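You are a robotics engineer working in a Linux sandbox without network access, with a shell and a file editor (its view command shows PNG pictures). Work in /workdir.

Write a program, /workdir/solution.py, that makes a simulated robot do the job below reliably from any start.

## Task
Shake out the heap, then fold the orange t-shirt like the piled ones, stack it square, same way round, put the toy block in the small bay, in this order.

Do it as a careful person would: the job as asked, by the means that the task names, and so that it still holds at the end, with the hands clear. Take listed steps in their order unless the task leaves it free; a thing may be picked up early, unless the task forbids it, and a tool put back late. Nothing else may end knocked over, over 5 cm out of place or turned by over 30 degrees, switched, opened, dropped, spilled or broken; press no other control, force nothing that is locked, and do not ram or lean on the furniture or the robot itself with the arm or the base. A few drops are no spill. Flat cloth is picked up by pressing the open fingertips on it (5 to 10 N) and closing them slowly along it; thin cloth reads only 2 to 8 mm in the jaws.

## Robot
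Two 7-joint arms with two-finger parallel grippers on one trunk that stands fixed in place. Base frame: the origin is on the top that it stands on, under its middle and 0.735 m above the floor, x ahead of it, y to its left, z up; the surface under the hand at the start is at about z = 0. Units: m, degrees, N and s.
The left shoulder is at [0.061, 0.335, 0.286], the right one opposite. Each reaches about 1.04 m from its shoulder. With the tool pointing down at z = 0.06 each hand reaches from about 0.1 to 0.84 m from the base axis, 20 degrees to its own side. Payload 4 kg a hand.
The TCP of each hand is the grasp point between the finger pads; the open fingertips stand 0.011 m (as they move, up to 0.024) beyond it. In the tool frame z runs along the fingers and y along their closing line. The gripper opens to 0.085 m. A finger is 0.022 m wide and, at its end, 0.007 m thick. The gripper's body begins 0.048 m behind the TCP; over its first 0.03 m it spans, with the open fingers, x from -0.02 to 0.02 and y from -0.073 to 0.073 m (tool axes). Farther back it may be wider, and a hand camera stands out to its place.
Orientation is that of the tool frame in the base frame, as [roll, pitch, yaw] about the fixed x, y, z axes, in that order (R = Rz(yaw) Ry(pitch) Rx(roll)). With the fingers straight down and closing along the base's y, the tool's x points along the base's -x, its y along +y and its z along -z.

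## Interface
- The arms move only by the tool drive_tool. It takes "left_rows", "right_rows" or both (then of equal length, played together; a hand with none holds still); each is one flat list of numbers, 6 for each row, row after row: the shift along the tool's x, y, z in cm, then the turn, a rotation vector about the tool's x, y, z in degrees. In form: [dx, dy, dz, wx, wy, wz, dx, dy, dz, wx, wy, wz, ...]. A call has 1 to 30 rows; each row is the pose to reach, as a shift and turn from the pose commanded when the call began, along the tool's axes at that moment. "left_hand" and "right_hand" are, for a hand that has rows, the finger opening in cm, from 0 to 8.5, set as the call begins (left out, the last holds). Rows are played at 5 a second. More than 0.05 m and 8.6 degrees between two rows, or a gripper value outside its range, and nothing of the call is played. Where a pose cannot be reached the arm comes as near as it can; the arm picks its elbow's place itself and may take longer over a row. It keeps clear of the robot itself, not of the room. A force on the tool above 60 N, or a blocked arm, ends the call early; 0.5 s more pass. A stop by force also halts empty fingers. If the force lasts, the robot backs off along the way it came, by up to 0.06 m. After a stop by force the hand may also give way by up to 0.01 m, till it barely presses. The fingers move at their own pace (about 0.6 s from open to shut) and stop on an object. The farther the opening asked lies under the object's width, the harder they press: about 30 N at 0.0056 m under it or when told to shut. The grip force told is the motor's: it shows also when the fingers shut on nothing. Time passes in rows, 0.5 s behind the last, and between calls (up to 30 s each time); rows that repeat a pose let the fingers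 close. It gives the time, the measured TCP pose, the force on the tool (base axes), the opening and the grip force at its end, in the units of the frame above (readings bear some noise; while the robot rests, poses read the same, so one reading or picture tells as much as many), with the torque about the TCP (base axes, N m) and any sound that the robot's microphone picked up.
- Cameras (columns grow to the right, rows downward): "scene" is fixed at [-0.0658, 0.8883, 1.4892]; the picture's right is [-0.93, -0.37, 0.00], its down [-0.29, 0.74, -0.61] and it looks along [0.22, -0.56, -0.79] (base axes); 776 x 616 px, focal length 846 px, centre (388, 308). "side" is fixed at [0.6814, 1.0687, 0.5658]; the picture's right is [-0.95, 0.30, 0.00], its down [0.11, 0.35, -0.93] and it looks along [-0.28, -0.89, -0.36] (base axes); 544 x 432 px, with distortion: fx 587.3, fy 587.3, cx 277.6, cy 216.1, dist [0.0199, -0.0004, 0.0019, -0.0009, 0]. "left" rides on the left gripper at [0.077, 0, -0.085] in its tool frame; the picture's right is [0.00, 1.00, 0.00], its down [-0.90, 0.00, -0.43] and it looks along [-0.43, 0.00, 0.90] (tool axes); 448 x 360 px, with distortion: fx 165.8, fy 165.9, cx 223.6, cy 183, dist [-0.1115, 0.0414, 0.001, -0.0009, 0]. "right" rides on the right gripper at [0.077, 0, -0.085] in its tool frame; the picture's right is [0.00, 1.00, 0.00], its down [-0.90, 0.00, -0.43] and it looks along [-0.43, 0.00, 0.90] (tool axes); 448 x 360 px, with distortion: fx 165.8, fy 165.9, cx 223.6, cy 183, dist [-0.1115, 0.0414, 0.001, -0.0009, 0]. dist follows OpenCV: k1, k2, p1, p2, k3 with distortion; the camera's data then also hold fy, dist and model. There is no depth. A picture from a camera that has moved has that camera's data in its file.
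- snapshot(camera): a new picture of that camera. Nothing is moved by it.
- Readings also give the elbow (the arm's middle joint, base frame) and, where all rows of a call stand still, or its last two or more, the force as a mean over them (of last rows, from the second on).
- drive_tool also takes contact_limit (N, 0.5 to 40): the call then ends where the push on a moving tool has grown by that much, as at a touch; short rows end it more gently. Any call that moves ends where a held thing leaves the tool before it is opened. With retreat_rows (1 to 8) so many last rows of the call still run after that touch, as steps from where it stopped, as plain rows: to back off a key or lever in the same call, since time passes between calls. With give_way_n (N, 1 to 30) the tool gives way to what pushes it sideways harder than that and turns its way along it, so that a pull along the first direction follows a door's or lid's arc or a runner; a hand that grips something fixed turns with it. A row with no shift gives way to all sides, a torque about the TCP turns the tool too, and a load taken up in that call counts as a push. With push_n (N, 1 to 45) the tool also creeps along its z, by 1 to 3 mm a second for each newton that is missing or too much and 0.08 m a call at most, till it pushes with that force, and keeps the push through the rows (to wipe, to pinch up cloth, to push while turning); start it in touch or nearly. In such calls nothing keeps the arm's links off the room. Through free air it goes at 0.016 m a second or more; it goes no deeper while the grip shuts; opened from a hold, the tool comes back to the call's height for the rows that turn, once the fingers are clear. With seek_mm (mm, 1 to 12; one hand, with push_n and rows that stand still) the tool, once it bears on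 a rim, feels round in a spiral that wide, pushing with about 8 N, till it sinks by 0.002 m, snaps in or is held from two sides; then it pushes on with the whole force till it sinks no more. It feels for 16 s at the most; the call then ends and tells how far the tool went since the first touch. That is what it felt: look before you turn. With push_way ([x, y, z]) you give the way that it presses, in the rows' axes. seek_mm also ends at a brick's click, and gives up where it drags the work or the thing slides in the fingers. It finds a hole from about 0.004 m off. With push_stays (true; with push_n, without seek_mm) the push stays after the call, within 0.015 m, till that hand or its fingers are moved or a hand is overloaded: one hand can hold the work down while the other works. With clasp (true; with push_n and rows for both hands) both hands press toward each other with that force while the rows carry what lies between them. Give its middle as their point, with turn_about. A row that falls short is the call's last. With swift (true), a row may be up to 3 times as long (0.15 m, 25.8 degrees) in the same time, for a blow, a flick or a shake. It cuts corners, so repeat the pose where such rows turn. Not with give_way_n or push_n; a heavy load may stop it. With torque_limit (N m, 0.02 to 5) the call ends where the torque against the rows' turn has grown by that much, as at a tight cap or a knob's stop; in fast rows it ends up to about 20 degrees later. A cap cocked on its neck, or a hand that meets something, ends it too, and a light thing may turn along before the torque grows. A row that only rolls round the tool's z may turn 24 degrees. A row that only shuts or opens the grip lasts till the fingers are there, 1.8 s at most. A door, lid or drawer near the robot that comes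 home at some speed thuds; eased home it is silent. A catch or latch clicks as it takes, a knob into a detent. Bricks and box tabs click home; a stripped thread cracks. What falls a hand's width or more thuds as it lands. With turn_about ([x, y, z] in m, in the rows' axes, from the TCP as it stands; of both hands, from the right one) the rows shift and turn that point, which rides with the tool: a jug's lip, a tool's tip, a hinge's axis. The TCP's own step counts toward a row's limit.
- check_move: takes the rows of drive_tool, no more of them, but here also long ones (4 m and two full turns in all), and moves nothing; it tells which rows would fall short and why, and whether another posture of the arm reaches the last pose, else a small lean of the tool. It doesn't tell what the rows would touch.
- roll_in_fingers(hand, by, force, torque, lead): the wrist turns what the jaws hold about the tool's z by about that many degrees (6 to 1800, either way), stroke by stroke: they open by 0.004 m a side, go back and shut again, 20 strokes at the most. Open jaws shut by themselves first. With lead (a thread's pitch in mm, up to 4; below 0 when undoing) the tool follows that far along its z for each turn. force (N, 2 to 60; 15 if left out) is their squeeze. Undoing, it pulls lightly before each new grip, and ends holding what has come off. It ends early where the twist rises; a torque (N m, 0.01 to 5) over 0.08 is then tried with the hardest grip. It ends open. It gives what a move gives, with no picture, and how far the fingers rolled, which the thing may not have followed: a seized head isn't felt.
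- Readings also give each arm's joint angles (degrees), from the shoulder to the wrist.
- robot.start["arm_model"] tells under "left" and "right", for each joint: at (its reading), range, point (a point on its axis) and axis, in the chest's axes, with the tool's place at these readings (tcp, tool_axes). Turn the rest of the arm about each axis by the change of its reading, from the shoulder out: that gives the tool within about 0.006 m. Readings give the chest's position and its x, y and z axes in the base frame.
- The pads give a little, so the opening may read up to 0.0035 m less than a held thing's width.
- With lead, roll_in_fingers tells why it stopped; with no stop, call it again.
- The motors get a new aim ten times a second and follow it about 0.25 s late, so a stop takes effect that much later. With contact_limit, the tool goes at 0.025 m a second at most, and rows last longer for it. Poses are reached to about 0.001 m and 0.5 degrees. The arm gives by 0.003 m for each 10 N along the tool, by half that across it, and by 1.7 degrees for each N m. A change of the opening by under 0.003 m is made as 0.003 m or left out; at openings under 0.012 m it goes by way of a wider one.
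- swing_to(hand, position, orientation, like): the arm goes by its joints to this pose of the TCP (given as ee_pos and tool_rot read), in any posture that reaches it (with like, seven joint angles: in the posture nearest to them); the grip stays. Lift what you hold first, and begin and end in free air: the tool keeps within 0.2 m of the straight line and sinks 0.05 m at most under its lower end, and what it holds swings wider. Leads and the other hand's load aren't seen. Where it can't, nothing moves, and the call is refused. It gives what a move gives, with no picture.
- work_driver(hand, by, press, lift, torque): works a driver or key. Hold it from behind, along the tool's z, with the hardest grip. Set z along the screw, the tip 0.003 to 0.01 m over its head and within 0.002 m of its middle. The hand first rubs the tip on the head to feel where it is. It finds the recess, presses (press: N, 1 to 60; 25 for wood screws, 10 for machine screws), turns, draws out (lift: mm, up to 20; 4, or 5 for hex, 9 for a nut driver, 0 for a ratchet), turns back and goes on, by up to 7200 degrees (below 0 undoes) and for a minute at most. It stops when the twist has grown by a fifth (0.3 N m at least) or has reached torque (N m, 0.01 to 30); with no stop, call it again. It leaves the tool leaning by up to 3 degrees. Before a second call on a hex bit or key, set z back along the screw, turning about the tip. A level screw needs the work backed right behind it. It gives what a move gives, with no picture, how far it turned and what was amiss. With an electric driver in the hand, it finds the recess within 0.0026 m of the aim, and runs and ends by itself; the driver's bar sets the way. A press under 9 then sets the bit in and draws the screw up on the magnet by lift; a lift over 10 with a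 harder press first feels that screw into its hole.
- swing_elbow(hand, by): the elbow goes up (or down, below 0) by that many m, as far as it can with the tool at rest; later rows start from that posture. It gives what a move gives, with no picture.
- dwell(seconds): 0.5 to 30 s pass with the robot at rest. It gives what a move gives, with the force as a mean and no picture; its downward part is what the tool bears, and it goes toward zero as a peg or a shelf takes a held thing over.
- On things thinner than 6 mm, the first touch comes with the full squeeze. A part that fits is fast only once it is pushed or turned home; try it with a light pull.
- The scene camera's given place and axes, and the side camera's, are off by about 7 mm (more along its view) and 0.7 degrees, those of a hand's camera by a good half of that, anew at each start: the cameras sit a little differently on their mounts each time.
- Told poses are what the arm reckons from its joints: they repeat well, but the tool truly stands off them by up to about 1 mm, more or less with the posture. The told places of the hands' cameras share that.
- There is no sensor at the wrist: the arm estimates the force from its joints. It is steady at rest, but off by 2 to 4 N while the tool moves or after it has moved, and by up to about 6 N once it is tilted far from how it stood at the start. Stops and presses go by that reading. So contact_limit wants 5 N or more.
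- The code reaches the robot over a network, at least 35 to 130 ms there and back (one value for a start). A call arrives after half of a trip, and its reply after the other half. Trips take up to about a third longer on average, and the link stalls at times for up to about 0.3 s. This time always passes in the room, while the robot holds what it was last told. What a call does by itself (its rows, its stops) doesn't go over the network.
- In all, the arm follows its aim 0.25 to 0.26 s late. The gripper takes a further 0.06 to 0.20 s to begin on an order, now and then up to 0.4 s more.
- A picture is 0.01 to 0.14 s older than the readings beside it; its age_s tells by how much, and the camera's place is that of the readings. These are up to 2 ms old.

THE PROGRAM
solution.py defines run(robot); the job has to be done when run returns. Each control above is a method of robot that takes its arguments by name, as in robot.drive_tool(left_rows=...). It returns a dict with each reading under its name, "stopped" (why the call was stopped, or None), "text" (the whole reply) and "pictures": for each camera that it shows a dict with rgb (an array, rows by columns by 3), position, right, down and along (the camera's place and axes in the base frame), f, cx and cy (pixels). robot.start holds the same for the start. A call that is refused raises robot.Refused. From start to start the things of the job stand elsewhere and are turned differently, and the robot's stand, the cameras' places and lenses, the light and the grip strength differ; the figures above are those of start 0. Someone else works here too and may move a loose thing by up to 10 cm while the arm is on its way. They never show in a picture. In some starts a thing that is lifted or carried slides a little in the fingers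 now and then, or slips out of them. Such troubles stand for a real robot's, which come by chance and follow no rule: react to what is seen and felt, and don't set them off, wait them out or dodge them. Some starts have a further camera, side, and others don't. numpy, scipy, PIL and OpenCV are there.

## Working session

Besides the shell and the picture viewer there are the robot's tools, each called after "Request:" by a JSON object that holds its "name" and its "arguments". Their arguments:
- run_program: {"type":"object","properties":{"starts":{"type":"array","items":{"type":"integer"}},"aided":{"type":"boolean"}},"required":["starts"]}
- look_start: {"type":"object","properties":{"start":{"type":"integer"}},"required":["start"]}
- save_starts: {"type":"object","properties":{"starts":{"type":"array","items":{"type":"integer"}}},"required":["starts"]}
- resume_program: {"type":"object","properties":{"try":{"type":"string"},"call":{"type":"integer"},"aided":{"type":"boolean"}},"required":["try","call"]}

Start 0 reads:
time_s: 0.0
left_ee_pos: [0.4405, 0.131, 0.3464]
left_tool_rot: [-180.0, 0.0, -180.0]
left_contact_force: [0.0, 0.0, 0.0]
left_ft_torque: [0.0, 0.0, 0.0]
left_grip_width: 0.0853
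left_gripper_force: 0.1
left_joint angles: [9.3, 18.1, -25.8, 79.4, 7.8, 84.2, 145.2]
left_elbow: [0.1881, 0.3149, 0.687]
right_ee_pos: [0.4226, -0.1812, 0.322]
right_tool_rot: [179.9, 0.1, -180.0]
right_contact_force: [0.0, 0.0, 0.0]
right_ft_torque: [0.0, 0.0, 0.0]
right_grip_width: 0.0853
right_gripper_force: 0.2
right_joint angles: [-13.0, 16.8, -46.6, 89.5, 12.3, 78.9, 145.2]
right_elbow: [0.1719, -0.3628, 0.6898]
chest position: [-0.0001, -0.0, 0.2857]
chest axes: [[1.0, 0.0, 0.0], [0.0, 1.0, 0.0], [0.0, 0.0, 1.0]]
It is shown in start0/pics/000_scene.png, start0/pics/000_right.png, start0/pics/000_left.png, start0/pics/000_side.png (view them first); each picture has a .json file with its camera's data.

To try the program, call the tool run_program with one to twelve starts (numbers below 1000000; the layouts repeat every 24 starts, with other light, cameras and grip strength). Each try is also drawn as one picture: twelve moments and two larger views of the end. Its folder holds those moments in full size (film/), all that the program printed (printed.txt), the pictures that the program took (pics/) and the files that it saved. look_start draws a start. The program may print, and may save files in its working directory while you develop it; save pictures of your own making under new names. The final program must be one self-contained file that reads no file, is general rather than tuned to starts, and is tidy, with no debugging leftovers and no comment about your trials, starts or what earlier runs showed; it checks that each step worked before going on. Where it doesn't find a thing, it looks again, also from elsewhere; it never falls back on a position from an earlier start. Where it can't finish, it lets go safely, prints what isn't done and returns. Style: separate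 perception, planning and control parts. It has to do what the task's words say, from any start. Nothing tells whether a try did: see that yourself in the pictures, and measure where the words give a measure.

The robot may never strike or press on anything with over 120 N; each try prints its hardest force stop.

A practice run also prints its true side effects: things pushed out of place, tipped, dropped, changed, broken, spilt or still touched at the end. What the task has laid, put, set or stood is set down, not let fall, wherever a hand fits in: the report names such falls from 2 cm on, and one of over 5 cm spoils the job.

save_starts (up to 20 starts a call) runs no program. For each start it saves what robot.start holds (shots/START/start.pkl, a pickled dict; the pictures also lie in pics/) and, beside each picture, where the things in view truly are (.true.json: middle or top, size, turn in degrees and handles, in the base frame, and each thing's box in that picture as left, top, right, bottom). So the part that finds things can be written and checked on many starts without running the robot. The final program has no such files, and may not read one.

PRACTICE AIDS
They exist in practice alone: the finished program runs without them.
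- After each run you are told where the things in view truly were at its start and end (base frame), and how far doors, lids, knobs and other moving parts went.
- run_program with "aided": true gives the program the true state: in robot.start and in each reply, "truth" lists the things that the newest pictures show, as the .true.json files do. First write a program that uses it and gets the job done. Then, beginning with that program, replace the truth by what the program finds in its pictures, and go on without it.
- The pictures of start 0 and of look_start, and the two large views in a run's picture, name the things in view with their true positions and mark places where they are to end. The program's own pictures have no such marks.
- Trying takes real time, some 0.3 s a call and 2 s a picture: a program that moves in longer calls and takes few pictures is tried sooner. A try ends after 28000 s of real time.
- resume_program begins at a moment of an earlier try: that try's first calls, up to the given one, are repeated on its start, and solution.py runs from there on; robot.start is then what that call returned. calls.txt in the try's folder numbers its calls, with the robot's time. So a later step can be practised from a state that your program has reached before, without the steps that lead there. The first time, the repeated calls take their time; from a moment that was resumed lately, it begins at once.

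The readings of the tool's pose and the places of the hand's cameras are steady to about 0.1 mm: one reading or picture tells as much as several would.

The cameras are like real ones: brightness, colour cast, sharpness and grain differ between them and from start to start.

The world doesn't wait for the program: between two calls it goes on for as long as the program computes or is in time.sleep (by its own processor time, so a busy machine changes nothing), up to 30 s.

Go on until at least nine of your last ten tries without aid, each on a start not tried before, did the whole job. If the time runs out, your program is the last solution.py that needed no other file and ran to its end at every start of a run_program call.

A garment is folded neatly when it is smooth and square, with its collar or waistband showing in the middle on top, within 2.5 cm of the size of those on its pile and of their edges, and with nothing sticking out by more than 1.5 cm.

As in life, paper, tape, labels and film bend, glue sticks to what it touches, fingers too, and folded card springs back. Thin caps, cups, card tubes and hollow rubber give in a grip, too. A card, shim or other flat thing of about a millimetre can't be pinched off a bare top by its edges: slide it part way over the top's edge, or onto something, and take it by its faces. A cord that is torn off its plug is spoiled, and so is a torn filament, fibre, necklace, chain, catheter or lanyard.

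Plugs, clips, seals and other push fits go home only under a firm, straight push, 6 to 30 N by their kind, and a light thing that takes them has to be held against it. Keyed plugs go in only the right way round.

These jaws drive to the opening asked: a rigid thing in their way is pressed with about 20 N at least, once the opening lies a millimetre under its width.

```bash
cd /workdir; ls -laR . | head -60; nproc; free -g; python3 -c "import numpy, scipy, cv2, PIL; print(numpy.__version__, scipy.__version__, cv2.__version__, PIL.__version__)"; python3 --version; pip list 2>/dev/null
```

```text
.:
total 16
drwxr-xr-x  4 agent agent 4096 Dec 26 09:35 .
drwxr-xr-x 22 root  root  4096 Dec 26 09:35 ..
drwxr-xr-x  2 agent agent 4096 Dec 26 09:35 pics
drwxr-xr-x  3 agent agent 4096 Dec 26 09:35 start0

./pics:
total 8
drwxr-xr-x 2 agent agent 4096 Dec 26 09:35 .
drwxr-xr-x 4 agent agent 4096 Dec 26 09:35 ..

./start0:
total 12
drwxr-xr-x 3 agent agent 4096 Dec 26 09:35 .
drwxr-xr-x 4 agent agent 4096 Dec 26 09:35 ..
drwxr-xr-x 2 agent agent 4096 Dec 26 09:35 pics

./start0/pics:
total 1428
drwxr-xr-x 2 agent agent   4096 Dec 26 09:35 .
drwxr-xr-x 3 agent agent   4096 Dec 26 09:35 ..
-rw-r--r-- 1 agent agent    270 Jan  1  1970 000_left.json
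-rw-r--r-- 1 agent agent 177809 Jan  1  1970 000_left.png
-rw-r--r-- 1 agent agent    269 Jan  1  1970 000_right.json
-rw-r--r-- 1 agent agent 193214 Jan  1  1970 000_right.png
-rw-r--r-- 1 agent agent    199 Jan  1  1970 000_scene.json
-rw-r--r-- 1 agent agent 721095 Jan  1  1970 000_scene.png
-rw-r--r-- 1 agent agent    276 Jan  1  1970 000_side.json
-rw-r--r-- 1 agent agent 332396 Jan  1  1970 000_side.png
2
               total        used        free      shared  buff/cache   available
Mem:               3           0           3           0           0           3
Swap:              0           0           0
2.3.5 1.16.1 4.12.0 12.3.0
Python 3.13.15
```

View /workdir/start0/pics/000_scene.png

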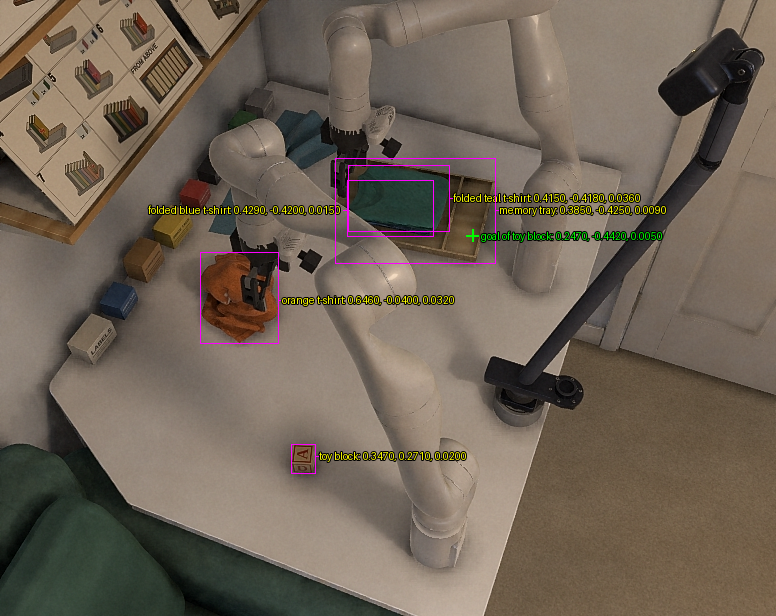

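View /workdir/start0/pics/000_right.png

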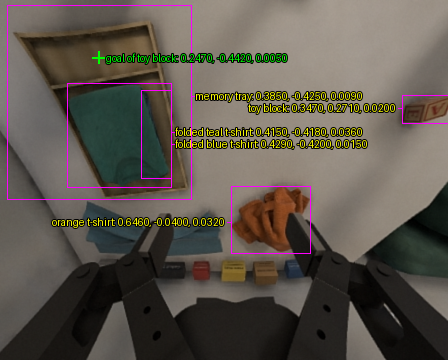

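View /workdir/start0/pics/000_left.png

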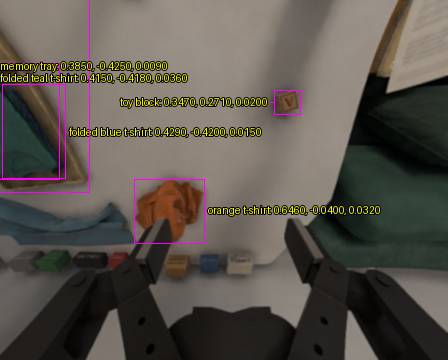

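View /workdir/start0/pics/000_side.png

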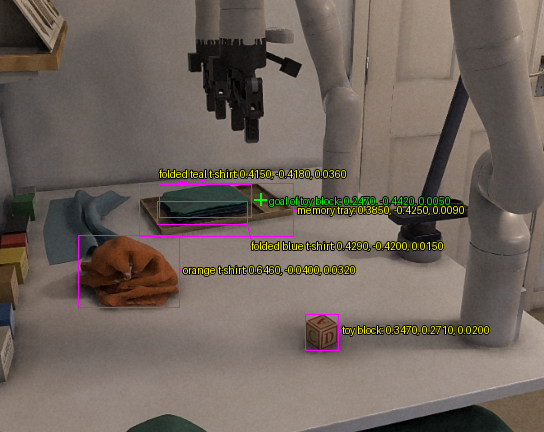

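Request:
{"name": "save_starts", "arguments": {"starts": [0,1,2,3,4,5,6,7,8,9,10,11]}}

```text
shots/0: start.pkl, pics/000_scene.true.json, pics/000_right.true.json, pics/000_left.true.json, pics/000_side.true.json
shots/1: start.pkl, pics/000_scene.true.json, pics/000_right.true.json, pics/000_left.true.json, pics/000_side.true.json
shots/2: start.pkl, pics/000_scene.true.json, pics/000_right.true.json, pics/000_left.true.json, pics/000_side.true.json
shots/3: start.pkl, pics/000_scene.true.json, pics/000_right.true.json, pics/000_left.true.json, pics/000_side.true.json
shots/4: start.pkl, pics/000_scene.true.json, pics/000_right.true.json, pics/000_left.true.json, pics/000_side.true.json
shots/5: start.pkl, pics/000_scene.true.json, pics/000_right.true.json, pics/000_left.true.json, pics/000_side.true.json
shots/6: start.pkl, pics/000_scene.true.json, pics/000_right.true.json, pics/000_left.true.json, pics/000_side.true.json
shots/7: start.pkl, pics/000_scene.true.json, pics/000_right.true.json, pics/000_left.true.json, pics/000_side.true.json
shots/8: start.pkl, pics/000_scene.true.json, pics/000_right.true.json, pics/000_left.true.json, pics/000_side.true.json
shots/9: start.pkl, pics/000_scene.true.json, pics/000_right.true.json, pics/000_left.true.json, pics/000_side.true.json
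shots/10: start.pkl, pics/000_scene.true.json, pics/000_right.true.json, pics/000_left.true.json, pics/000_side.true.json
shots/11: start.pkl, pics/000_scene.true.json, pics/000_right.true.json, pics/000_left.true.json, pics/000_side.true.json
```

```bash
cd /workdir; cat start0/pics/*.json
```

```text
{"position": [0.3632, 0.1312, 0.431], "right": [-0.0005, 1.0, -0.0], "down": [0.9026, 0.0004, 0.4305], "along": [0.4305, 0.0002, -0.9026], "f": 165.8, "cx": 223.6, "cy": 183.0, "fy": 165.9, "dist": [-0.1115, 0.0414, 0.001, -0.0009, 0], "model": "radial", "age_s": 0.029}{"position": [0.3453, -0.1816, 0.406], "right": [-0.0006, 1.0, 0.0014], "down": [0.9019, -0.0, 0.432], "along": [0.432, 0.0016, -0.9019], "f": 165.8, "cx": 223.6, "cy": 183.0, "fy": 165.9, "dist": [-0.1115, 0.0414, 0.001, -0.0009, 0], "model": "radial", "age_s": 0.032}{"position": [-0.0658, 0.8883, 1.4892], "right": [-0.9295, -0.3687, 0.0], "down": [-0.2929, 0.7384, -0.6075], "along": [0.224, -0.5646, -0.7944], "f": 846.2, "cx": 388.0, "cy": 308.0, "age_s": 0.045}{"position": [0.6814, 1.0687, 0.5658], "right": [-0.9523, 0.305, 0.0], "down": [0.1106, 0.3454, -0.9319], "along": [-0.2843, -0.8875, -0.3627], "f": 587.3, "cx": 277.6, "cy": 216.1, "fy": 587.3, "dist": [0.0199, -0.0004, 0.0019, -0.0009, 0], "model": "radial", "age_s": 0.019}
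```

Request:
{"name": "save_starts", "arguments": {"starts": [12,13,14,15,16,17,18,19,20,21,22,23]}}

```text
shots/12: start.pkl, pics/000_scene.true.json, pics/000_right.true.json, pics/000_left.true.json, pics/000_side.true.json
shots/13: start.pkl, pics/000_scene.true.json, pics/000_right.true.json, pics/000_left.true.json, pics/000_side.true.json
shots/14: start.pkl, pics/000_scene.true.json, pics/000_right.true.json, pics/000_left.true.json, pics/000_side.true.json
shots/15: start.pkl, pics/000_scene.true.json, pics/000_right.true.json, pics/000_left.true.json, pics/000_side.true.json
shots/16: start.pkl, pics/000_scene.true.json, pics/000_right.true.json, pics/000_left.true.json, pics/000_side.true.json
shots/17: start.pkl, pics/000_scene.true.json, pics/000_right.true.json, pics/000_left.true.json, pics/000_side.true.json
shots/18: start.pkl, pics/000_scene.true.json, pics/000_right.true.json, pics/000_left.true.json, pics/000_side.true.json
shots/19: start.pkl, pics/000_scene.true.json, pics/000_right.true.json, pics/000_left.true.json, pics/000_side.true.json
shots/20: start.pkl, pics/000_scene.true.json, pics/000_right.true.json, pics/000_left.true.json, pics/000_side.true.json
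shots/21: start.pkl, pics/000_scene.true.json, pics/000_right.true.json, pics/000_left.true.json, pics/000_side.true.json
shots/22: start.pkl, pics/000_scene.true.json, pics/000_right.true.json, pics/000_left.true.json, pics/000_side.true.json
shots/23: start.pkl, pics/000_scene.true.json, pics/000_right.true.json, pics/000_left.true.json, pics/000_side.true.json
```

```bash
cd /workdir; ls -R shots/0; cat shots/0/pics/000_scene.true.json; python3 -c "
import pickle
s=pickle.load(open('shots/0/start.pkl','rb'))
for k,v in s.items():
    if k=='pictures':
        for c,p in v.items():
            print(c,{kk:(vv.shape if hasattr(vv,'shape') and vv.ndim>1 else vv) for kk,vv in p.items()})
    else: print(k,':',v)
"
```

```text
shots/0:
pics
start.pkl

shots/0/pics:
000_left.json
000_left.png
000_left.true.json
000_right.json
000_right.png
000_right.true.json
000_scene.json
000_scene.png
000_scene.true.json
000_side.json
000_side.png
000_side.true.json
{"time_s": 0.0, "things": [{"name": "orange t-shirt", "centre": [0.646, -0.04, 0.032], "corners": [[0.589, 0.068, 0.003], [0.553, 0.024, 0.004], [0.678, -0.163, 0.008], [0.738, -0.097, 0.002]], "top_z": 0.111, "own_corners": [[0.567, -0.034, 0.001], [0.64, -0.036, 0.001], [0.682, -0.145, 0.001], [0.602, 0.043, 0.001]], "lies_open": 0.21, "neck": [0.726, -0.074, 0.005], "box": [200, 252, 278, 343]}, {"name": "toy block", "centre": [0.347, 0.271, 0.02], "size": [0.04, 0.04, 0.04], "yaw": -72.0, "tilt": 0, "foot_top_z": [0.0, 0.04], "box": [291, 444, 315, 473]}, {"name": "small bay", "top": [0.247, -0.442, 0.005], "size": [0.238, 0.07], "yaw": -83.0}, {"name": "folded teal t-shirt", "centre": [0.415, -0.418, 0.036], "size": [0.189, 0.229, 0.021], "yaw": -82.0, "tilt": 0, "foot_top_z": [0.026, 0.047], "box": [348, 165, 449, 231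]}, {"name": "folded blue t-shirt", "centre": [0.429, -0.42, 0.015], "size": [0.189, 0.229, 0.021], "yaw": -85.0, "tilt": 0, "foot_top_z": [0.003, 0.027], "box": [347, 180, 433, 236]}, {"name": "memory tray", "centre": [0.385, -0.425, 0.009], "size": [0.25, 0.36, 0.018], "yaw": -83.0, "tilt": 0, "foot_top_z": [0.0, 0.018], "box": [335, 158, 495, 263]}]}stopped : None
text : time_s: 0.0
left_ee_pos: [0.4405, 0.131, 0.3464]
left_tool_rot: [-180.0, 0.0, -180.0]
left_contact_force: [0.0, 0.0, 0.0]
left_ft_torque: [0.0, 0.0, 0.0]
left_grip_width: 0.0853
left_gripper_force: 0.1
left_joint angles: [9.3, 18.1, -25.8, 79.4, 7.8, 84.2, 145.2]
left_elbow: [0.1881, 0.3149, 0.687]
right_ee_pos: [0.4226, -0.1812, 0.322]
right_tool_rot: [179.9, 0.1, -180.0]
right_contact_force: [0.0, 0.0, 0.0]
right_ft_torque: [0.0, 0.0, 0.0]
right_grip_width: 0.0853
right_gripper_force: 0.2
right_joint angles: [-13.0, 16.8, -46.6, 89.5, 12.3, 78.9, 145.2]
right_elbow: [0.1719, -0.3628, 0.6898]
chest position: [-0.0001, -0.0, 0.2857]
chest axes: [[1.0, 0.0, 0.0], [0.0, 1.0, 0.0], [0.0, 0.0, 1.0]]
time_s : 0.0
left_ee_pos : [0.4405, 0.131, 0.3464]
left_tool_rot : [-180.0, 0.0, -180.0]
left_contact_force : [0.0, 0.0, 0.0]
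left_ft_torque : [0.0, 0.0, 0.0]
left_grip_width : 0.0853
left_gripper_force : 0.1
left_joint angles : [9.3, 18.1, -25.8, 79.4, 7.8, 84.2, 145.2]
left_elbow : [0.1881, 0.3149, 0.687]
right_ee_pos : [0.4226, -0.1812, 0.322]
right_tool_rot : [179.9, 0.1, -180.0]
right_contact_force : [0.0, 0.0, 0.0]
right_ft_torque : [0.0, 0.0, 0.0]
right_grip_width : 0.0853
right_gripper_force : 0.2
right_joint angles : [-13.0, 16.8, -46.6, 89.5, 12.3, 78.9, 145.2]
right_elbow : [0.1719, -0.3628, 0.6898]
chest position : [-0.0001, -0.0, 0.2857]
chest axes : [[1.0, 0.0, 0.0], [0.0, 1.0, 0.0], [0.0, 0.0, 1.0]]
scene {'position': array([-0.0658,  0.8883,  1.4892]), 'right': array([-0.9295, -0.3687,  0.    ]), 'down': array([-0.2929,  0.7384, -0.6075]), 'along': array([ 0.224 , -0.5646, -0.7944]), 'f': 846.2, 'cx': 388.0, 'cy': 308.0, 'age_s': 0.045, 'rgb': (616, 776, 3)}
right {'position': array([ 0.3453, -0.1816,  0.406 ]), 'right': array([-6.0e-04,  1.0e+00,  1.4e-03]), 'down': array([ 0.9019, -0.    ,  0.432 ]), 'along': array([ 0.432 ,  0.0016, -0.9019]), 'f': 165.8, 'cx': 223.6, 'cy': 183.0, 'fy': 165.9, 'dist': array([-0.1115,  0.0414,  0.001 , -0.0009,  0.    ]), 'model': 'radial', 'age_s': 0.032, 'rgb': (360, 448, 3)}
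left {'position': array([0.3632, 0.1312, 0.431 ]), 'right': array([-5.e-04,  1.e+00, -0.e+00]), 'down': array([9.026e-01, 4.000e-04, 4.305e-01]), 'along': array([ 4.305e-01,  2.000e-04, -9.026e-01]), 'f': 165.8, 'cx': 223.6, 'cy': 183.0, 'fy': 165.9, 'dist': array([-0.1115,  0.0414,  0.001 , -0.0009,  0.    ]), 'model': 'radial', 'age_s': 0.029, 'rgb': (360, 448, 3)}
side {'position': array([0.6814, 1.0687, 0.5658]), 'right': array([-0.9523,  0.305 ,  0.    ]), 'down': array([ 0.1106,  0.3454, -0.9319]), 'along': array([-0.2843, -0.8875, -0.3627]), 'f': 587.3, 'cx': 277.6, 'cy': 216.1, 'fy': 587.3, 'dist': array([ 0.0199, -0.0004,  0.0019, -0.0009,  0.    ]), 'model': 'radial', 'age_s': 0.019, 'rgb': (432, 544, 3)}
arm_model : {'left': {'at': [9.33, 18.13, -25.8, 79.42, 7.81, 84.22, 145.21], 'range': [[-175.0, 175.0], [-126.0, 126.0], [-175.0, 175.0], [2.0, 145.0], [-175.0, 175.0], [-117.0, 117.0], [-175.0, 175.0]], 'point': [[0.06, 0.33, -0.1283], [0.0609, 0.3353, 0.0], [0.1265, 0.331, 0.2], [0.1876, 0.3151, 0.4008], [0.3543, 0.1915, 0.3806], [0.4407, 0.1312, 0.3699], [0.4406, 0.1311, 0.2025]], 'axis': [[0.0, 0.0, -1.0], [0.1622, 0.9868, 0.0], [0.307, -0.0505, 0.9504], [0.5542, 0.8213, -0.1354], [0.8169, -0.5679, -0.1008], [0.5708, 0.8211, -0.0003], [-0.0003, -0.0001, -1.0]], 'slides': [False, False, False, False, False, False, False], 'tcp': [0.4405, 0.131, 0.0604], 'tool_axes': [[-1.0, 0.0002, 0.0003], [0.0002, 1.0, -0.0001], [-0.0003, -0.0001, -1.0]]}, 'right': {'at': [-12.97, 16.78, -46.64, 89.55, 12.33, 78.92, 145.18], 'range': [[-175.0, 175.0], [-126.0, 126.0], [-175.0, 175.0], [2.0, 145.0], [-175.0, 175.0], [-117.0, 117.0], [-175.0, 175.0]], 'point': [[0.06, -0.33, -0.1283], [0.0588, -0.3352, 0.0], [0.1165, -0.3551, 0.2015], [0.1724, -0.3634, 0.4042], [0.337, -0.2414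, 0.3658], [0.4223, -0.1818, 0.3457], [0.4224, -0.1815, 0.1782]], 'axis': [[0.0, 0.0, 1.0], [0.2244, 0.9745, 0.0], [-0.2813, 0.0648, -0.9574], [-0.5243, 0.8253, 0.2098], [-0.8059, -0.5605, 0.1906], [-0.5709, 0.821, 0.0003], [-0.0012, -0.0011, 1.0]], 'slides': [False, False, False, False, False, False, False], 'tcp': [0.4226, -0.1813, 0.0362], 'tool_axes': [[-1.0, 0.0001, -0.0012], [0.0001, 1.0, 0.0011], [0.0012, 0.0011, -1.0]]}}
```

```bash
cd /workdir; mkdir -p tools out; cat > tools/mont.py <<'EOF'
import sys, cv2, numpy as np
def mont(files, cols, scale=1.0, labels=None):
    ims=[cv2.imread(f) if isinstance(f,str) else f for f in files]
    ims=[cv2.resize(i,None,fx=scale,fy=scale,interpolation=cv2.INTER_AREA if scale<1 else cv2.INTER_CUBIC) for i in ims]
    h=max(i.shape[0] for i in ims); w=max(i.shape[1] for i in ims)
    rows=(len(ims)+cols-1)//cols
    out=np.zeros((rows*h,cols*w,3),np.uint8)
    for k,i in enumerate(ims):
        r,c=divmod(k,cols)
        out[r*h:r*h+i.shape[0],c*w:c*w+i.shape[1]]=i
        lab=labels[k] if labels else (files[k].split('/')[-1] if isinstance(files[k],str) else str(k))
        cv2.putText(out,lab,(c*w+4,r*h+16),cv2.FONT_HERSHEY_SIMPLEX,0.5,(0,255,255),1,cv2.LINE_AA)
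    return out
if __name__=='__main__':
    o,cols,sc=sys.argv[1],int(sys.argv[2]),float(sys.argv[3])
    cv2.imwrite(o,mont(sys.argv[4:],cols,sc))
EOF
python3 - <<'EOF'
import sys; sys.path.insert(0,'tools')
from mont import *
import json,pickle
for k in range(2):
    cv2.imwrite(f'out/scenes{k}.png',mont([f'shots/{i}/pics/000_scene.png' for i in range(12*k,12*k+12)],4,0.62,[str(i) for i in range(12*k,12*k+12)]))
for i in range(24):
    t={}
    for c in ['scene','left','right','side']:
        try:
            for th in json.load(open(f'shots/{i}/pics/000_{c}.true.json'))['things']: t[th['name']]=th
        except Exception as e: print('no',c)
    s=pickle.load(open(f'shots/{i}/start.pkl','rb'))
    print(i, s['left_ee_pos'], s['right_ee_pos'], s['chest position'], s['pictures']['scene']['position'], s['pictures']['scene']['f'])
    for n,th in t.items():
        print('   ',n,{k:v for k,v in th.items() if k in('centre','top','size','yaw','top_z','lies_open')})
EOF
```

```text
0 [0.4405, 0.131, 0.3464] [0.4226, -0.1812, 0.322] [-0.0001, -0.0, 0.2857] [-0.0658  0.8883  1.4892] 846.2
    orange t-shirt {'centre': [0.646, -0.04, 0.032], 'top_z': 0.111, 'lies_open': 0.21}
    toy block {'centre': [0.347, 0.271, 0.02], 'size': [0.04, 0.04, 0.04], 'yaw': -72.0}
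    small bay {'top': [0.247, -0.442, 0.005], 'size': [0.238, 0.07], 'yaw': -83.0}
    folded teal t-shirt {'centre': [0.415, -0.418, 0.036], 'size': [0.189, 0.229, 0.021], 'yaw': -82.0}
    folded blue t-shirt {'centre': [0.429, -0.42, 0.015], 'size': [0.189, 0.229, 0.021], 'yaw': -85.0}
    memory tray {'centre': [0.385, -0.425, 0.009], 'size': [0.25, 0.36, 0.018], 'yaw': -83.0}
1 [0.4469, 0.311, 0.3124] [0.3656, -0.0872, 0.369] [0.0001, -0.0, 0.2858] [0.6957 0.6153 0.8362] 699.4
    orange t-shirt {'centre': [0.698, 0.218, 0.032], 'top_z': 0.111, 'lies_open': 0.2}
    toy block {'centre': [0.369, 0.419, 0.02], 'size': [0.04, 0.04, 0.04], 'yaw': -85.0}
    small bay {'top': [0.234, -0.377, 0.005], 'size': [0.238, 0.07], 'yaw': -78.0}
    folded teal t-shirt {'centre': [0.399, -0.337, 0.036], 'size': [0.189, 0.229, 0.021], 'yaw': -76.0}
    folded blue t-shirt {'centre': [0.413, -0.336, 0.015], 'size': [0.189, 0.229, 0.021], 'yaw': -79.0}
    memory tray {'centre': [0.37, -0.347, 0.009], 'size': [0.25, 0.36, 0.018], 'yaw': -78.0}
2 [0.3671, 0.0827, 0.3525] [0.4648, -0.2821, 0.2758] [0.0, -0.0001, 0.2858] [-0.283  -0.5949  0.8528] 590.1
    orange t-shirt {'centre': [0.666, 0.065, 0.032], 'top_z': 0.111, 'lies_open': 0.21}
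    toy block {'centre': [0.301, 0.299, 0.02], 'size': [0.04, 0.04, 0.04], 'yaw': -73.0}
    small bay {'top': [0.204, -0.505, 0.005], 'size': [0.238, 0.07], 'yaw': -83.0}
    folded teal t-shirt {'centre': [0.372, -0.479, 0.036], 'size': [0.189, 0.229, 0.021], 'yaw': -81.0}
    folded blue t-shirt {'centre': [0.386, -0.48, 0.015], 'size': [0.189, 0.229, 0.021], 'yaw': -84.0}
    memory tray {'centre': [0.342, -0.487, 0.009], 'size': [0.25, 0.36, 0.018], 'yaw': -83.0}
    blue towel {'centre': [0.677, -0.417, 0.01], 'top_z': 0.043, 'lies_open': 0.59}
    packet of drawing pins {'centre': [0.825, -0.266, 0.021], 'size': [0.055, 0.05, 0.042], 'yaw': -87.0}
3 [0.3943, 0.2373, 0.3532] [0.444, -0.1192, 0.3314] [0.0, -0.0002, 0.2857] [-0.2376  0.924   0.9751] 846.2
    orange t-shirt {'centre': [0.709, 0.169, 0.032], 'top_z': 0.111, 'lies_open': 0.2}
    toy block {'centre': [0.388, 0.463, 0.02], 'size': [0.04, 0.04, 0.04], 'yaw': -97.0}
    small bay {'top': [0.234, -0.313, 0.005], 'size': [0.238, 0.07], 'yaw': -68.0}
    folded teal t-shirt {'centre': [0.39, -0.246, 0.036], 'size': [0.189, 0.229, 0.021], 'yaw': -67.0}
    folded blue t-shirt {'centre': [0.403, -0.25, 0.015], 'size': [0.189, 0.229, 0.021], 'yaw': -69.0}
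    memory tray {'centre': [0.363, -0.261, 0.009], 'size': [0.25, 0.36, 0.018], 'yaw': -68.0}
4 [0.4671, 0.2778, 0.3615] [0.4553, -0.0651, 0.2769] [0.0002, 0.0001, 0.2859] [-0.1561  1.008   0.878 ] 846.2
    orange t-shirt {'centre': [0.723, 0.197, 0.032], 'top_z': 0.111, 'lies_open': 0.21}
    toy block {'centre': [0.382, 0.432, 0.02], 'size': [0.04, 0.04, 0.04], 'yaw': -116.0}
    small bay {'top': [0.252, -0.299, 0.005], 'size': [0.238, 0.07], 'yaw': -76.0}
    folded teal t-shirt {'centre': [0.417, -0.256, 0.036], 'size': [0.189, 0.229, 0.021], 'yaw': -75.0}
    folded blue t-shirt {'centre': [0.43, -0.254, 0.015], 'size': [0.189, 0.229, 0.021], 'yaw': -78.0}
    memory tray {'centre': [0.387, -0.266, 0.009], 'size': [0.25, 0.36, 0.018], 'yaw': -76.0}
    blue towel {'centre': [0.727, -0.267, 0.01], 'top_z': 0.043, 'lies_open': 0.59}
5 [0.4112, 0.2051, 0.3529] [0.4433, -0.1241, 0.3192] [0.0001, 0.0002, 0.2859] [0.7133 0.617  0.7395] 647.2
    orange t-shirt {'centre': [0.716, 0.005, 0.032], 'top_z': 0.111, 'lies_open': 0.21}
    toy block {'centre': [0.37, 0.342, 0.02], 'size': [0.04, 0.04, 0.04], 'yaw': -108.0}
    small bay {'top': [0.261, -0.289, 0.005], 'size': [0.238, 0.07], 'yaw': -111.0}
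    folded teal t-shirt {'centre': [0.421, -0.347, 0.036], 'size': [0.189, 0.229, 0.021], 'yaw': -110.0}
    folded blue t-shirt {'centre': [0.427, -0.356, 0.015], 'size': [0.189, 0.229, 0.021], 'yaw': -113.0}
    memory tray {'centre': [0.39, -0.339, 0.009], 'size': [0.25, 0.36, 0.018], 'yaw': -111.0}
6 [0.4437, 0.1205, 0.313] [0.4001, -0.2264, 0.3667] [0.0, 0.0001, 0.2858] [0.718  0.363  0.9132] 696.7
    orange t-shirt {'centre': [0.631, -0.012, 0.032], 'top_z': 0.111, 'lies_open': 0.2}
    toy block {'centre': [0.385, 0.291, 0.02], 'size': [0.04, 0.04, 0.04], 'yaw': -67.0}
    small bay {'top': [0.257, -0.448, 0.005], 'size': [0.238, 0.07], 'yaw': -92.0}
    folded teal t-shirt {'centre': [0.427, -0.45, 0.036], 'size': [0.189, 0.229, 0.021], 'yaw': -91.0}
    folded blue t-shirt {'centre': [0.437, -0.459, 0.015], 'size': [0.189, 0.229, 0.021], 'yaw': -93.0}
    memory tray {'centre': [0.396, -0.452, 0.009], 'size': [0.25, 0.36, 0.018], 'yaw': -92.0}
7 [0.4281, 0.1652, 0.2652] [0.4936, -0.2287, 0.2806] [0.0001, -0.0, 0.2858] [ 0.8486 -0.1919  1.0099] 662.1
    orange t-shirt {'centre': [0.48, 0.159, 0.032], 'top_z': 0.111, 'lies_open': 0.21}
    toy block {'centre': [0.02, 0.149, 0.02], 'size': [0.04, 0.04, 0.04], 'yaw': -25.0}
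    small bay {'top': [0.453, -0.422, 0.005], 'size': [0.238, 0.07], 'yaw': -41.0}
    folded teal t-shirt {'centre': [0.563, -0.292, 0.036], 'size': [0.189, 0.229, 0.021], 'yaw': -40.0}
    folded blue t-shirt {'centre': [0.576, -0.285, 0.015], 'size': [0.189, 0.229, 0.021], 'yaw': -43.0}
    memory tray {'centre': [0.545, -0.318, 0.009], 'size': [0.25, 0.36, 0.018], 'yaw': -41.0}
    packet of rubber bands {'centre': [0.615, 0.275, 0.03], 'size': [0.075, 0.05, 0.06], 'yaw': -45.0}
    packet of paper clips {'centre': [0.532, 0.352, 0.021], 'size': [0.062, 0.05, 0.042], 'yaw': -42.0}
    packet of labels {'centre': [0.452, 0.426, 0.025], 'size': [0.085, 0.05, 0.05], 'yaw': -48.0}
    packet of price tags {'centre': [0.689, 0.189, 0.025], 'size': [0.08, 0.05, 0.05], 'yaw': -48.0}
    blue towel {'centre': [0.773, -0.099, 0.01], 'top_z': 0.043, 'lies_open': 0.59}
    packet of drawing pins {'centre': [0.771, 0.113, 0.021], 'size': [0.055, 0.05, 0.042], 'yaw': -42.0}
8 [0.446, 0.1138, 0.3109] [0.483, -0.2492, 0.3113] [0.0001, 0.0001, 0.2857] [0.4963 0.8731 0.9844] 846.2
    orange t-shirt {'centre': [0.581, 0.02, 0.032], 'top_z': 0.111, 'lies_open': 0.21}
    toy block {'centre': [0.314, 0.282, 0.02], 'size': [0.04, 0.04, 0.04], 'yaw': -72.0}
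    small bay {'top': [0.189, -0.429, 0.005], 'size': [0.238, 0.07], 'yaw': -81.0}
    folded teal t-shirt {'centre': [0.357, -0.4, 0.036], 'size': [0.189, 0.229, 0.021], 'yaw': -80.0}
    folded blue t-shirt {'centre': [0.371, -0.4, 0.015], 'size': [0.189, 0.229, 0.021], 'yaw': -83.0}
    memory tray {'centre': [0.327, -0.408, 0.009], 'size': [0.25, 0.36, 0.018], 'yaw': -81.0}
    blue towel {'centre': [0.677, -0.417, 0.01], 'top_z': 0.043, 'lies_open': 0.59}
    packet of drawing pins {'centre': [0.825, -0.266, 0.021], 'size': [0.055, 0.05, 0.042], 'yaw': -87.0}
9 [0.4615, 0.287, 0.2947] [0.4437, -0.1197, 0.2947] [0.0001, 0.0001, 0.2858] [0.7061 0.5198 0.9207] 650.6
    orange t-shirt {'centre': [0.666, 0.212, 0.032], 'top_z': 0.111, 'lies_open': 0.2}
    toy block {'centre': [0.356, 0.425, 0.02], 'size': [0.04, 0.04, 0.04], 'yaw': -79.0}
    small bay {'top': [0.244, -0.36, 0.005], 'size': [0.238, 0.07], 'yaw': -91.0}
    folded teal t-shirt {'centre': [0.414, -0.36, 0.036], 'size': [0.189, 0.229, 0.021], 'yaw': -90.0}
    folded blue t-shirt {'centre': [0.424, -0.369, 0.015], 'size': [0.189, 0.229, 0.021], 'yaw': -93.0}
    memory tray {'centre': [0.383, -0.363, 0.009], 'size': [0.25, 0.36, 0.018], 'yaw': -91.0}
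    blue towel {'centre': [0.727, -0.267, 0.01], 'top_z': 0.043, 'lies_open': 0.59}
10 [0.415, 0.4838, 0.2729] [0.3759, -0.0002, 0.3466] [-0.0, 0.0, 0.2857] [0.5753 0.6842 1.0027] 566.7
    orange t-shirt {'centre': [0.681, 0.275, 0.032], 'top_z': 0.111, 'lies_open': 0.21}
    toy block {'centre': [0.363, 0.556, 0.02], 'size': [0.04, 0.04, 0.04], 'yaw': -99.0}
    small bay {'top': [0.21, -0.212, 0.005], 'size': [0.238, 0.07], 'yaw': -89.0}
    folded teal t-shirt {'centre': [0.38, -0.205, 0.036], 'size': [0.189, 0.229, 0.021], 'yaw': -87.0}
    folded blue t-shirt {'centre': [0.391, -0.211, 0.015], 'size': [0.189, 0.229, 0.021], 'yaw': -90.0}
    memory tray {'centre': [0.349, -0.209, 0.009], 'size': [0.25, 0.36, 0.018], 'yaw': -89.0}
11 [0.4542, 0.2985, 0.3685] [0.5368, -0.0842, 0.2796] [0.0001, 0.0001, 0.2858] [0.7456 0.7374 0.7021] 676.0
    orange t-shirt {'centre': [0.686, 0.171, 0.032], 'top_z': 0.111, 'lies_open': 0.21}
    toy block {'centre': [0.382, 0.447, 0.02], 'size': [0.04, 0.04, 0.04], 'yaw': -84.0}
    small bay {'top': [0.211, -0.342, 0.005], 'size': [0.238, 0.07], 'yaw': -95.0}
    blue towel {'centre': [0.727, -0.267, 0.01], 'top_z': 0.043, 'lies_open': 0.59}
    folded teal t-shirt {'centre': [0.381, -0.353, 0.036], 'size': [0.189, 0.229, 0.021], 'yaw': -94.0}
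    folded blue t-shirt {'centre': [0.391, -0.365, 0.015], 'size': [0.189, 0.229, 0.021], 'yaw': -96.0}
    packet of drawing pins {'centre': [0.875, -0.116, 0.021], 'size': [0.055, 0.05, 0.042], 'yaw': -87.0}
    packet of price tags {'centre': [0.871, -0.003, 0.025], 'size': [0.08, 0.05, 0.05], 'yaw': -93.0}
    memory tray {'centre': [0.35, -0.354, 0.009], 'size': [0.25, 0.36, 0.018], 'yaw': -95.0}
12 [0.4067, 0.2139, 0.2726] [0.3629, -0.0991, 0.3526] [-0.0001, -0.0, 0.2857] [0.7238 0.583  0.8381] 694.4
    orange t-shirt {'centre': [0.687, 0.152, 0.032], 'top_z': 0.111, 'lies_open': 0.2}
    toy block {'centre': [0.383, 0.411, 0.02], 'size': [0.04, 0.04, 0.04], 'yaw': -107.0}
    small bay {'top': [0.218, -0.324, 0.005], 'size': [0.238, 0.07], 'yaw': -104.0}
    folded teal t-shirt {'centre': [0.384, -0.362, 0.036], 'size': [0.189, 0.229, 0.021], 'yaw': -103.0}
    folded blue t-shirt {'centre': [0.392, -0.374, 0.015], 'size': [0.189, 0.229, 0.021], 'yaw': -105.0}
    memory tray {'centre': [0.353, -0.357, 0.009], 'size': [0.25, 0.36, 0.018], 'yaw': -104.0}
13 [0.4478, 0.1036, 0.2952] [0.4622, -0.2861, 0.3226] [-0.0001, -0.0002, 0.2857] [0.3393 0.6519 0.7095] 672.3
    orange t-shirt {'centre': [0.646, -0.011, 0.032], 'top_z': 0.111, 'lies_open': 0.2}
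    toy block {'centre': [0.389, 0.256, 0.02], 'size': [0.04, 0.04, 0.04], 'yaw': -108.0}
    small bay {'top': [0.238, -0.431, 0.005], 'size': [0.238, 0.07], 'yaw': -108.0}
    folded teal t-shirt {'centre': [0.401, -0.48, 0.036], 'size': [0.189, 0.229, 0.021], 'yaw': -107.0}
    folded blue t-shirt {'centre': [0.407, -0.49, 0.015], 'size': [0.189, 0.229, 0.021], 'yaw': -109.0}
    memory tray {'centre': [0.37, -0.473, 0.009], 'size': [0.25, 0.36, 0.018], 'yaw': -108.0}
    blue towel {'centre': [0.727, -0.467, 0.01], 'top_z': 0.043, 'lies_open': 0.59}
14 [0.4682, 0.3547, 0.3139] [0.4329, -0.1557, 0.3301] [0.0001, 0.0, 0.2857] [0.6855 0.6132 0.7722] 669.0
    orange t-shirt {'centre': [0.651, 0.115, 0.032], 'top_z': 0.111, 'lies_open': 0.21}
    toy block {'centre': [0.313, 0.389, 0.02], 'size': [0.04, 0.04, 0.04], 'yaw': -116.0}
    small bay {'top': [0.208, -0.293, 0.005], 'size': [0.238, 0.07], 'yaw': -103.0}
    folded teal t-shirt {'centre': [0.375, -0.329, 0.036], 'size': [0.189, 0.229, 0.021], 'yaw': -102.0}
    folded blue t-shirt {'centre': [0.382, -0.342, 0.015], 'size': [0.189, 0.229, 0.021], 'yaw': -105.0}
    memory tray {'centre': [0.344, -0.325, 0.009], 'size': [0.25, 0.36, 0.018], 'yaw': -103.0}
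    blue towel {'centre': [0.677, -0.317, 0.01], 'top_z': 0.043, 'lies_open': 0.59}
15 [0.4298, 0.163, 0.2996] [0.502, -0.2083, 0.2806] [-0.0002, 0.0, 0.286] [-0.3203  0.9877  1.3505] 846.2
    orange t-shirt {'centre': [0.62, 0.034, 0.032], 'top_z': 0.111, 'lies_open': 0.2}
    toy block {'centre': [0.385, 0.367, 0.02], 'size': [0.04, 0.04, 0.04], 'yaw': -74.0}
    small bay {'top': [0.243, -0.357, 0.005], 'size': [0.238, 0.07], 'yaw': -92.0}
    folded teal t-shirt {'centre': [0.413, -0.359, 0.036], 'size': [0.189, 0.229, 0.021], 'yaw': -91.0}
    folded blue t-shirt {'centre': [0.424, -0.369, 0.015], 'size': [0.189, 0.229, 0.021], 'yaw': -93.0}
    memory tray {'centre': [0.382, -0.362, 0.009], 'size': [0.25, 0.36, 0.018], 'yaw': -92.0}
    blue towel {'centre': [0.727, -0.367, 0.01], 'top_z': 0.043, 'lies_open': 0.59}
16 [0.2611, 0.7611, 0.264] [0.3736, -0.0379, 0.3186] [0.0002, 0.0, 0.286] [0.512  0.9214 0.9868] 596.7
    orange t-shirt {'centre': [0.645, 0.215, 0.032], 'top_z': 0.111, 'lies_open': 0.2}
    toy block {'centre': [0.373, 0.562, 0.02], 'size': [0.04, 0.04, 0.04], 'yaw': -97.0}
    small bay {'top': [0.223, -0.242, 0.005], 'size': [0.238, 0.07], 'yaw': -73.0}
    folded teal t-shirt {'centre': [0.384, -0.187, 0.036], 'size': [0.189, 0.229, 0.021], 'yaw': -71.0}
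    folded blue t-shirt {'centre': [0.397, -0.188, 0.015], 'size': [0.189, 0.229, 0.021], 'yaw': -74.0}
    memory tray {'centre': [0.355, -0.2, 0.009], 'size': [0.25, 0.36, 0.018], 'yaw': -73.0}
17 [0.4554, 0.0645, 0.3729] [0.381, -0.2581, 0.3446] [0.0001, -0.0, 0.2856] [0.6618 0.8768 0.9127] 846.2
    orange t-shirt {'centre': [0.63, 0.015, 0.032], 'top_z': 0.111, 'lies_open': 0.21}
    toy block {'centre': [0.336, 0.238, 0.02], 'size': [0.04, 0.04, 0.04], 'yaw': -86.0}
    small bay {'top': [0.175, -0.555, 0.005], 'size': [0.238, 0.07], 'yaw': -93.0}
    folded teal t-shirt {'centre': [0.345, -0.562, 0.036], 'size': [0.189, 0.229, 0.021], 'yaw': -92.0}
18 [0.4247, 0.1757, 0.3461] [0.3637, -0.096, 0.3412] [-0.0, -0.0, 0.2859] [0.6363 0.5332 0.824 ] 629.4
    orange t-shirt {'centre': [0.71, 0.113, 0.032], 'top_z': 0.111, 'lies_open': 0.2}
    toy block {'centre': [0.35, 0.317, 0.02], 'size': [0.04, 0.04, 0.04], 'yaw': -79.0}
    small bay {'top': [0.279, -0.304, 0.005], 'size': [0.238, 0.07], 'yaw': -102.0}
    folded teal t-shirt {'centre': [0.446, -0.336, 0.036], 'size': [0.189, 0.229, 0.021], 'yaw': -101.0}
    memory tray {'centre': [0.415, -0.333, 0.009], 'size': [0.25, 0.36, 0.018], 'yaw': -102.0}
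    folded blue t-shirt {'centre': [0.454, -0.35, 0.015], 'size': [0.189, 0.229, 0.021], 'yaw': -104.0}
19 [0.4345, 0.1511, 0.3376] [0.4679, -0.2765, 0.2833] [-0.0001, -0.0002, 0.2858] [0.0318 0.6261 0.7031] 697.6
    orange t-shirt {'centre': [0.62, 0.02, 0.032], 'top_z': 0.111, 'lies_open': 0.21}
    toy block {'centre': [0.312, 0.286, 0.02], 'size': [0.04, 0.04, 0.04], 'yaw': -95.0}
    small bay {'top': [0.191, -0.437, 0.005], 'size': [0.238, 0.07], 'yaw': -85.0}
    folded teal t-shirt {'centre': [0.36, -0.419, 0.036], 'size': [0.189, 0.229, 0.021], 'yaw': -84.0}
    folded blue t-shirt {'centre': [0.374, -0.422, 0.015], 'size': [0.189, 0.229, 0.021], 'yaw': -86.0}
    memory tray {'centre': [0.329, -0.425, 0.009], 'size': [0.25, 0.36, 0.018], 'yaw': -85.0}
    blue towel {'centre': [0.677, -0.417, 0.01], 'top_z': 0.043, 'lies_open': 0.59}
    packet of drawing pins {'centre': [0.825, -0.266, 0.021], 'size': [0.055, 0.05, 0.042], 'yaw': -87.0}
20 [0.4365, 0.1437, 0.279] [0.4845, -0.2471, 0.2934] [-0.0, 0.0, 0.2858] [0.7094 0.4838 0.8461] 637.1
    orange t-shirt {'centre': [0.633, 0.013, 0.032], 'top_z': 0.111, 'lies_open': 0.2}
    toy block {'centre': [0.387, 0.272, 0.02], 'size': [0.04, 0.04, 0.04], 'yaw': -116.0}
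    small bay {'top': [0.267, -0.573, 0.005], 'size': [0.238, 0.07], 'yaw': -87.0}
    folded teal t-shirt {'centre': [0.437, -0.561, 0.036], 'size': [0.189, 0.229, 0.021], 'yaw': -86.0}
    blue towel {'centre': [0.727, -0.417, 0.01], 'top_z': 0.043, 'lies_open': 0.59}
    folded blue t-shirt {'centre': [0.451, -0.566, 0.015], 'size': [0.189, 0.229, 0.021], 'yaw': -89.0}
    memory tray {'centre': [0.406, -0.566, 0.009], 'size': [0.25, 0.36, 0.018], 'yaw': -87.0}
21 [0.3325, 0.1756, 0.3664] [0.447, -0.1081, 0.3196] [0.0001, -0.0002, 0.2858] [0.5568 0.7622 0.71  ] 623.4
    orange t-shirt {'centre': [0.637, 0.138, 0.032], 'top_z': 0.111, 'lies_open': 0.21}
    toy block {'centre': [0.359, 0.4, 0.02], 'size': [0.04, 0.04, 0.04], 'yaw': -104.0}
    small bay {'top': [0.217, -0.449, 0.005], 'size': [0.238, 0.07], 'yaw': -69.0}
    folded teal t-shirt {'centre': [0.375, -0.385, 0.036], 'size': [0.189, 0.229, 0.021], 'yaw': -68.0}
    folded blue t-shirt {'centre': [0.388, -0.388, 0.015], 'size': [0.189, 0.229, 0.021], 'yaw': -71.0}
    memory tray {'centre': [0.347, -0.399, 0.009], 'size': [0.25, 0.36, 0.018], 'yaw': -69.0}
22 [0.4298, 0.1641, 0.33] [0.4751, -0.2639, 0.3322] [-0.0, 0.0, 0.2859] [0.6032 0.496  0.8578] 611.9
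    orange t-shirt {'centre': [0.68, -0.056, 0.032], 'top_z': 0.111, 'lies_open': 0.2}
    toy block {'centre': [0.38, 0.27, 0.02], 'size': [0.04, 0.04, 0.04], 'yaw': -108.0}
    small bay {'top': [0.245, -0.483, 0.005], 'size': [0.238, 0.07], 'yaw': -80.0}
    folded teal t-shirt {'centre': [0.412, -0.45, 0.036], 'size': [0.189, 0.229, 0.021], 'yaw': -79.0}
    folded blue t-shirt {'centre': [0.426, -0.449, 0.015], 'size': [0.189, 0.229, 0.021], 'yaw': -81.0}
    memory tray {'centre': [0.382, -0.459, 0.009], 'size': [0.25, 0.36, 0.018], 'yaw': -80.0}
    blue towel {'centre': [0.727, -0.417, 0.01], 'top_z': 0.043, 'lies_open': 0.59}
23 [0.4041, 0.5295, 0.3522] [0.3764, 0.01, 0.2894] [-0.0001, 0.0001, 0.2859] [-0.4292  0.7968  1.126 ] 846.2
    orange t-shirt {'centre': [0.597, 0.271, 0.032], 'top_z': 0.111, 'lies_open': 0.21}
    toy block {'centre': [0.302, 0.579, 0.02], 'size': [0.04, 0.04, 0.04], 'yaw': -81.0}
    small bay {'top': [0.173, -0.102, 0.005], 'size': [0.238, 0.07], 'yaw': -98.0}
    folded teal t-shirt {'centre': [0.342, -0.122, 0.036], 'size': [0.189, 0.229, 0.021], 'yaw': -97.0}
    folded blue t-shirt {'centre': [0.351, -0.137, 0.015], 'size': [0.189, 0.229, 0.021], 'yaw': -99.0}
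    memory tray {'centre': [0.311, -0.121, 0.009], 'size': [0.25, 0.36, 0.018], 'yaw': -98.0}
    blue towel {'centre': [0.677, -0.117, 0.01], 'top_z': 0.043, 'lies_open': 0.59}
```

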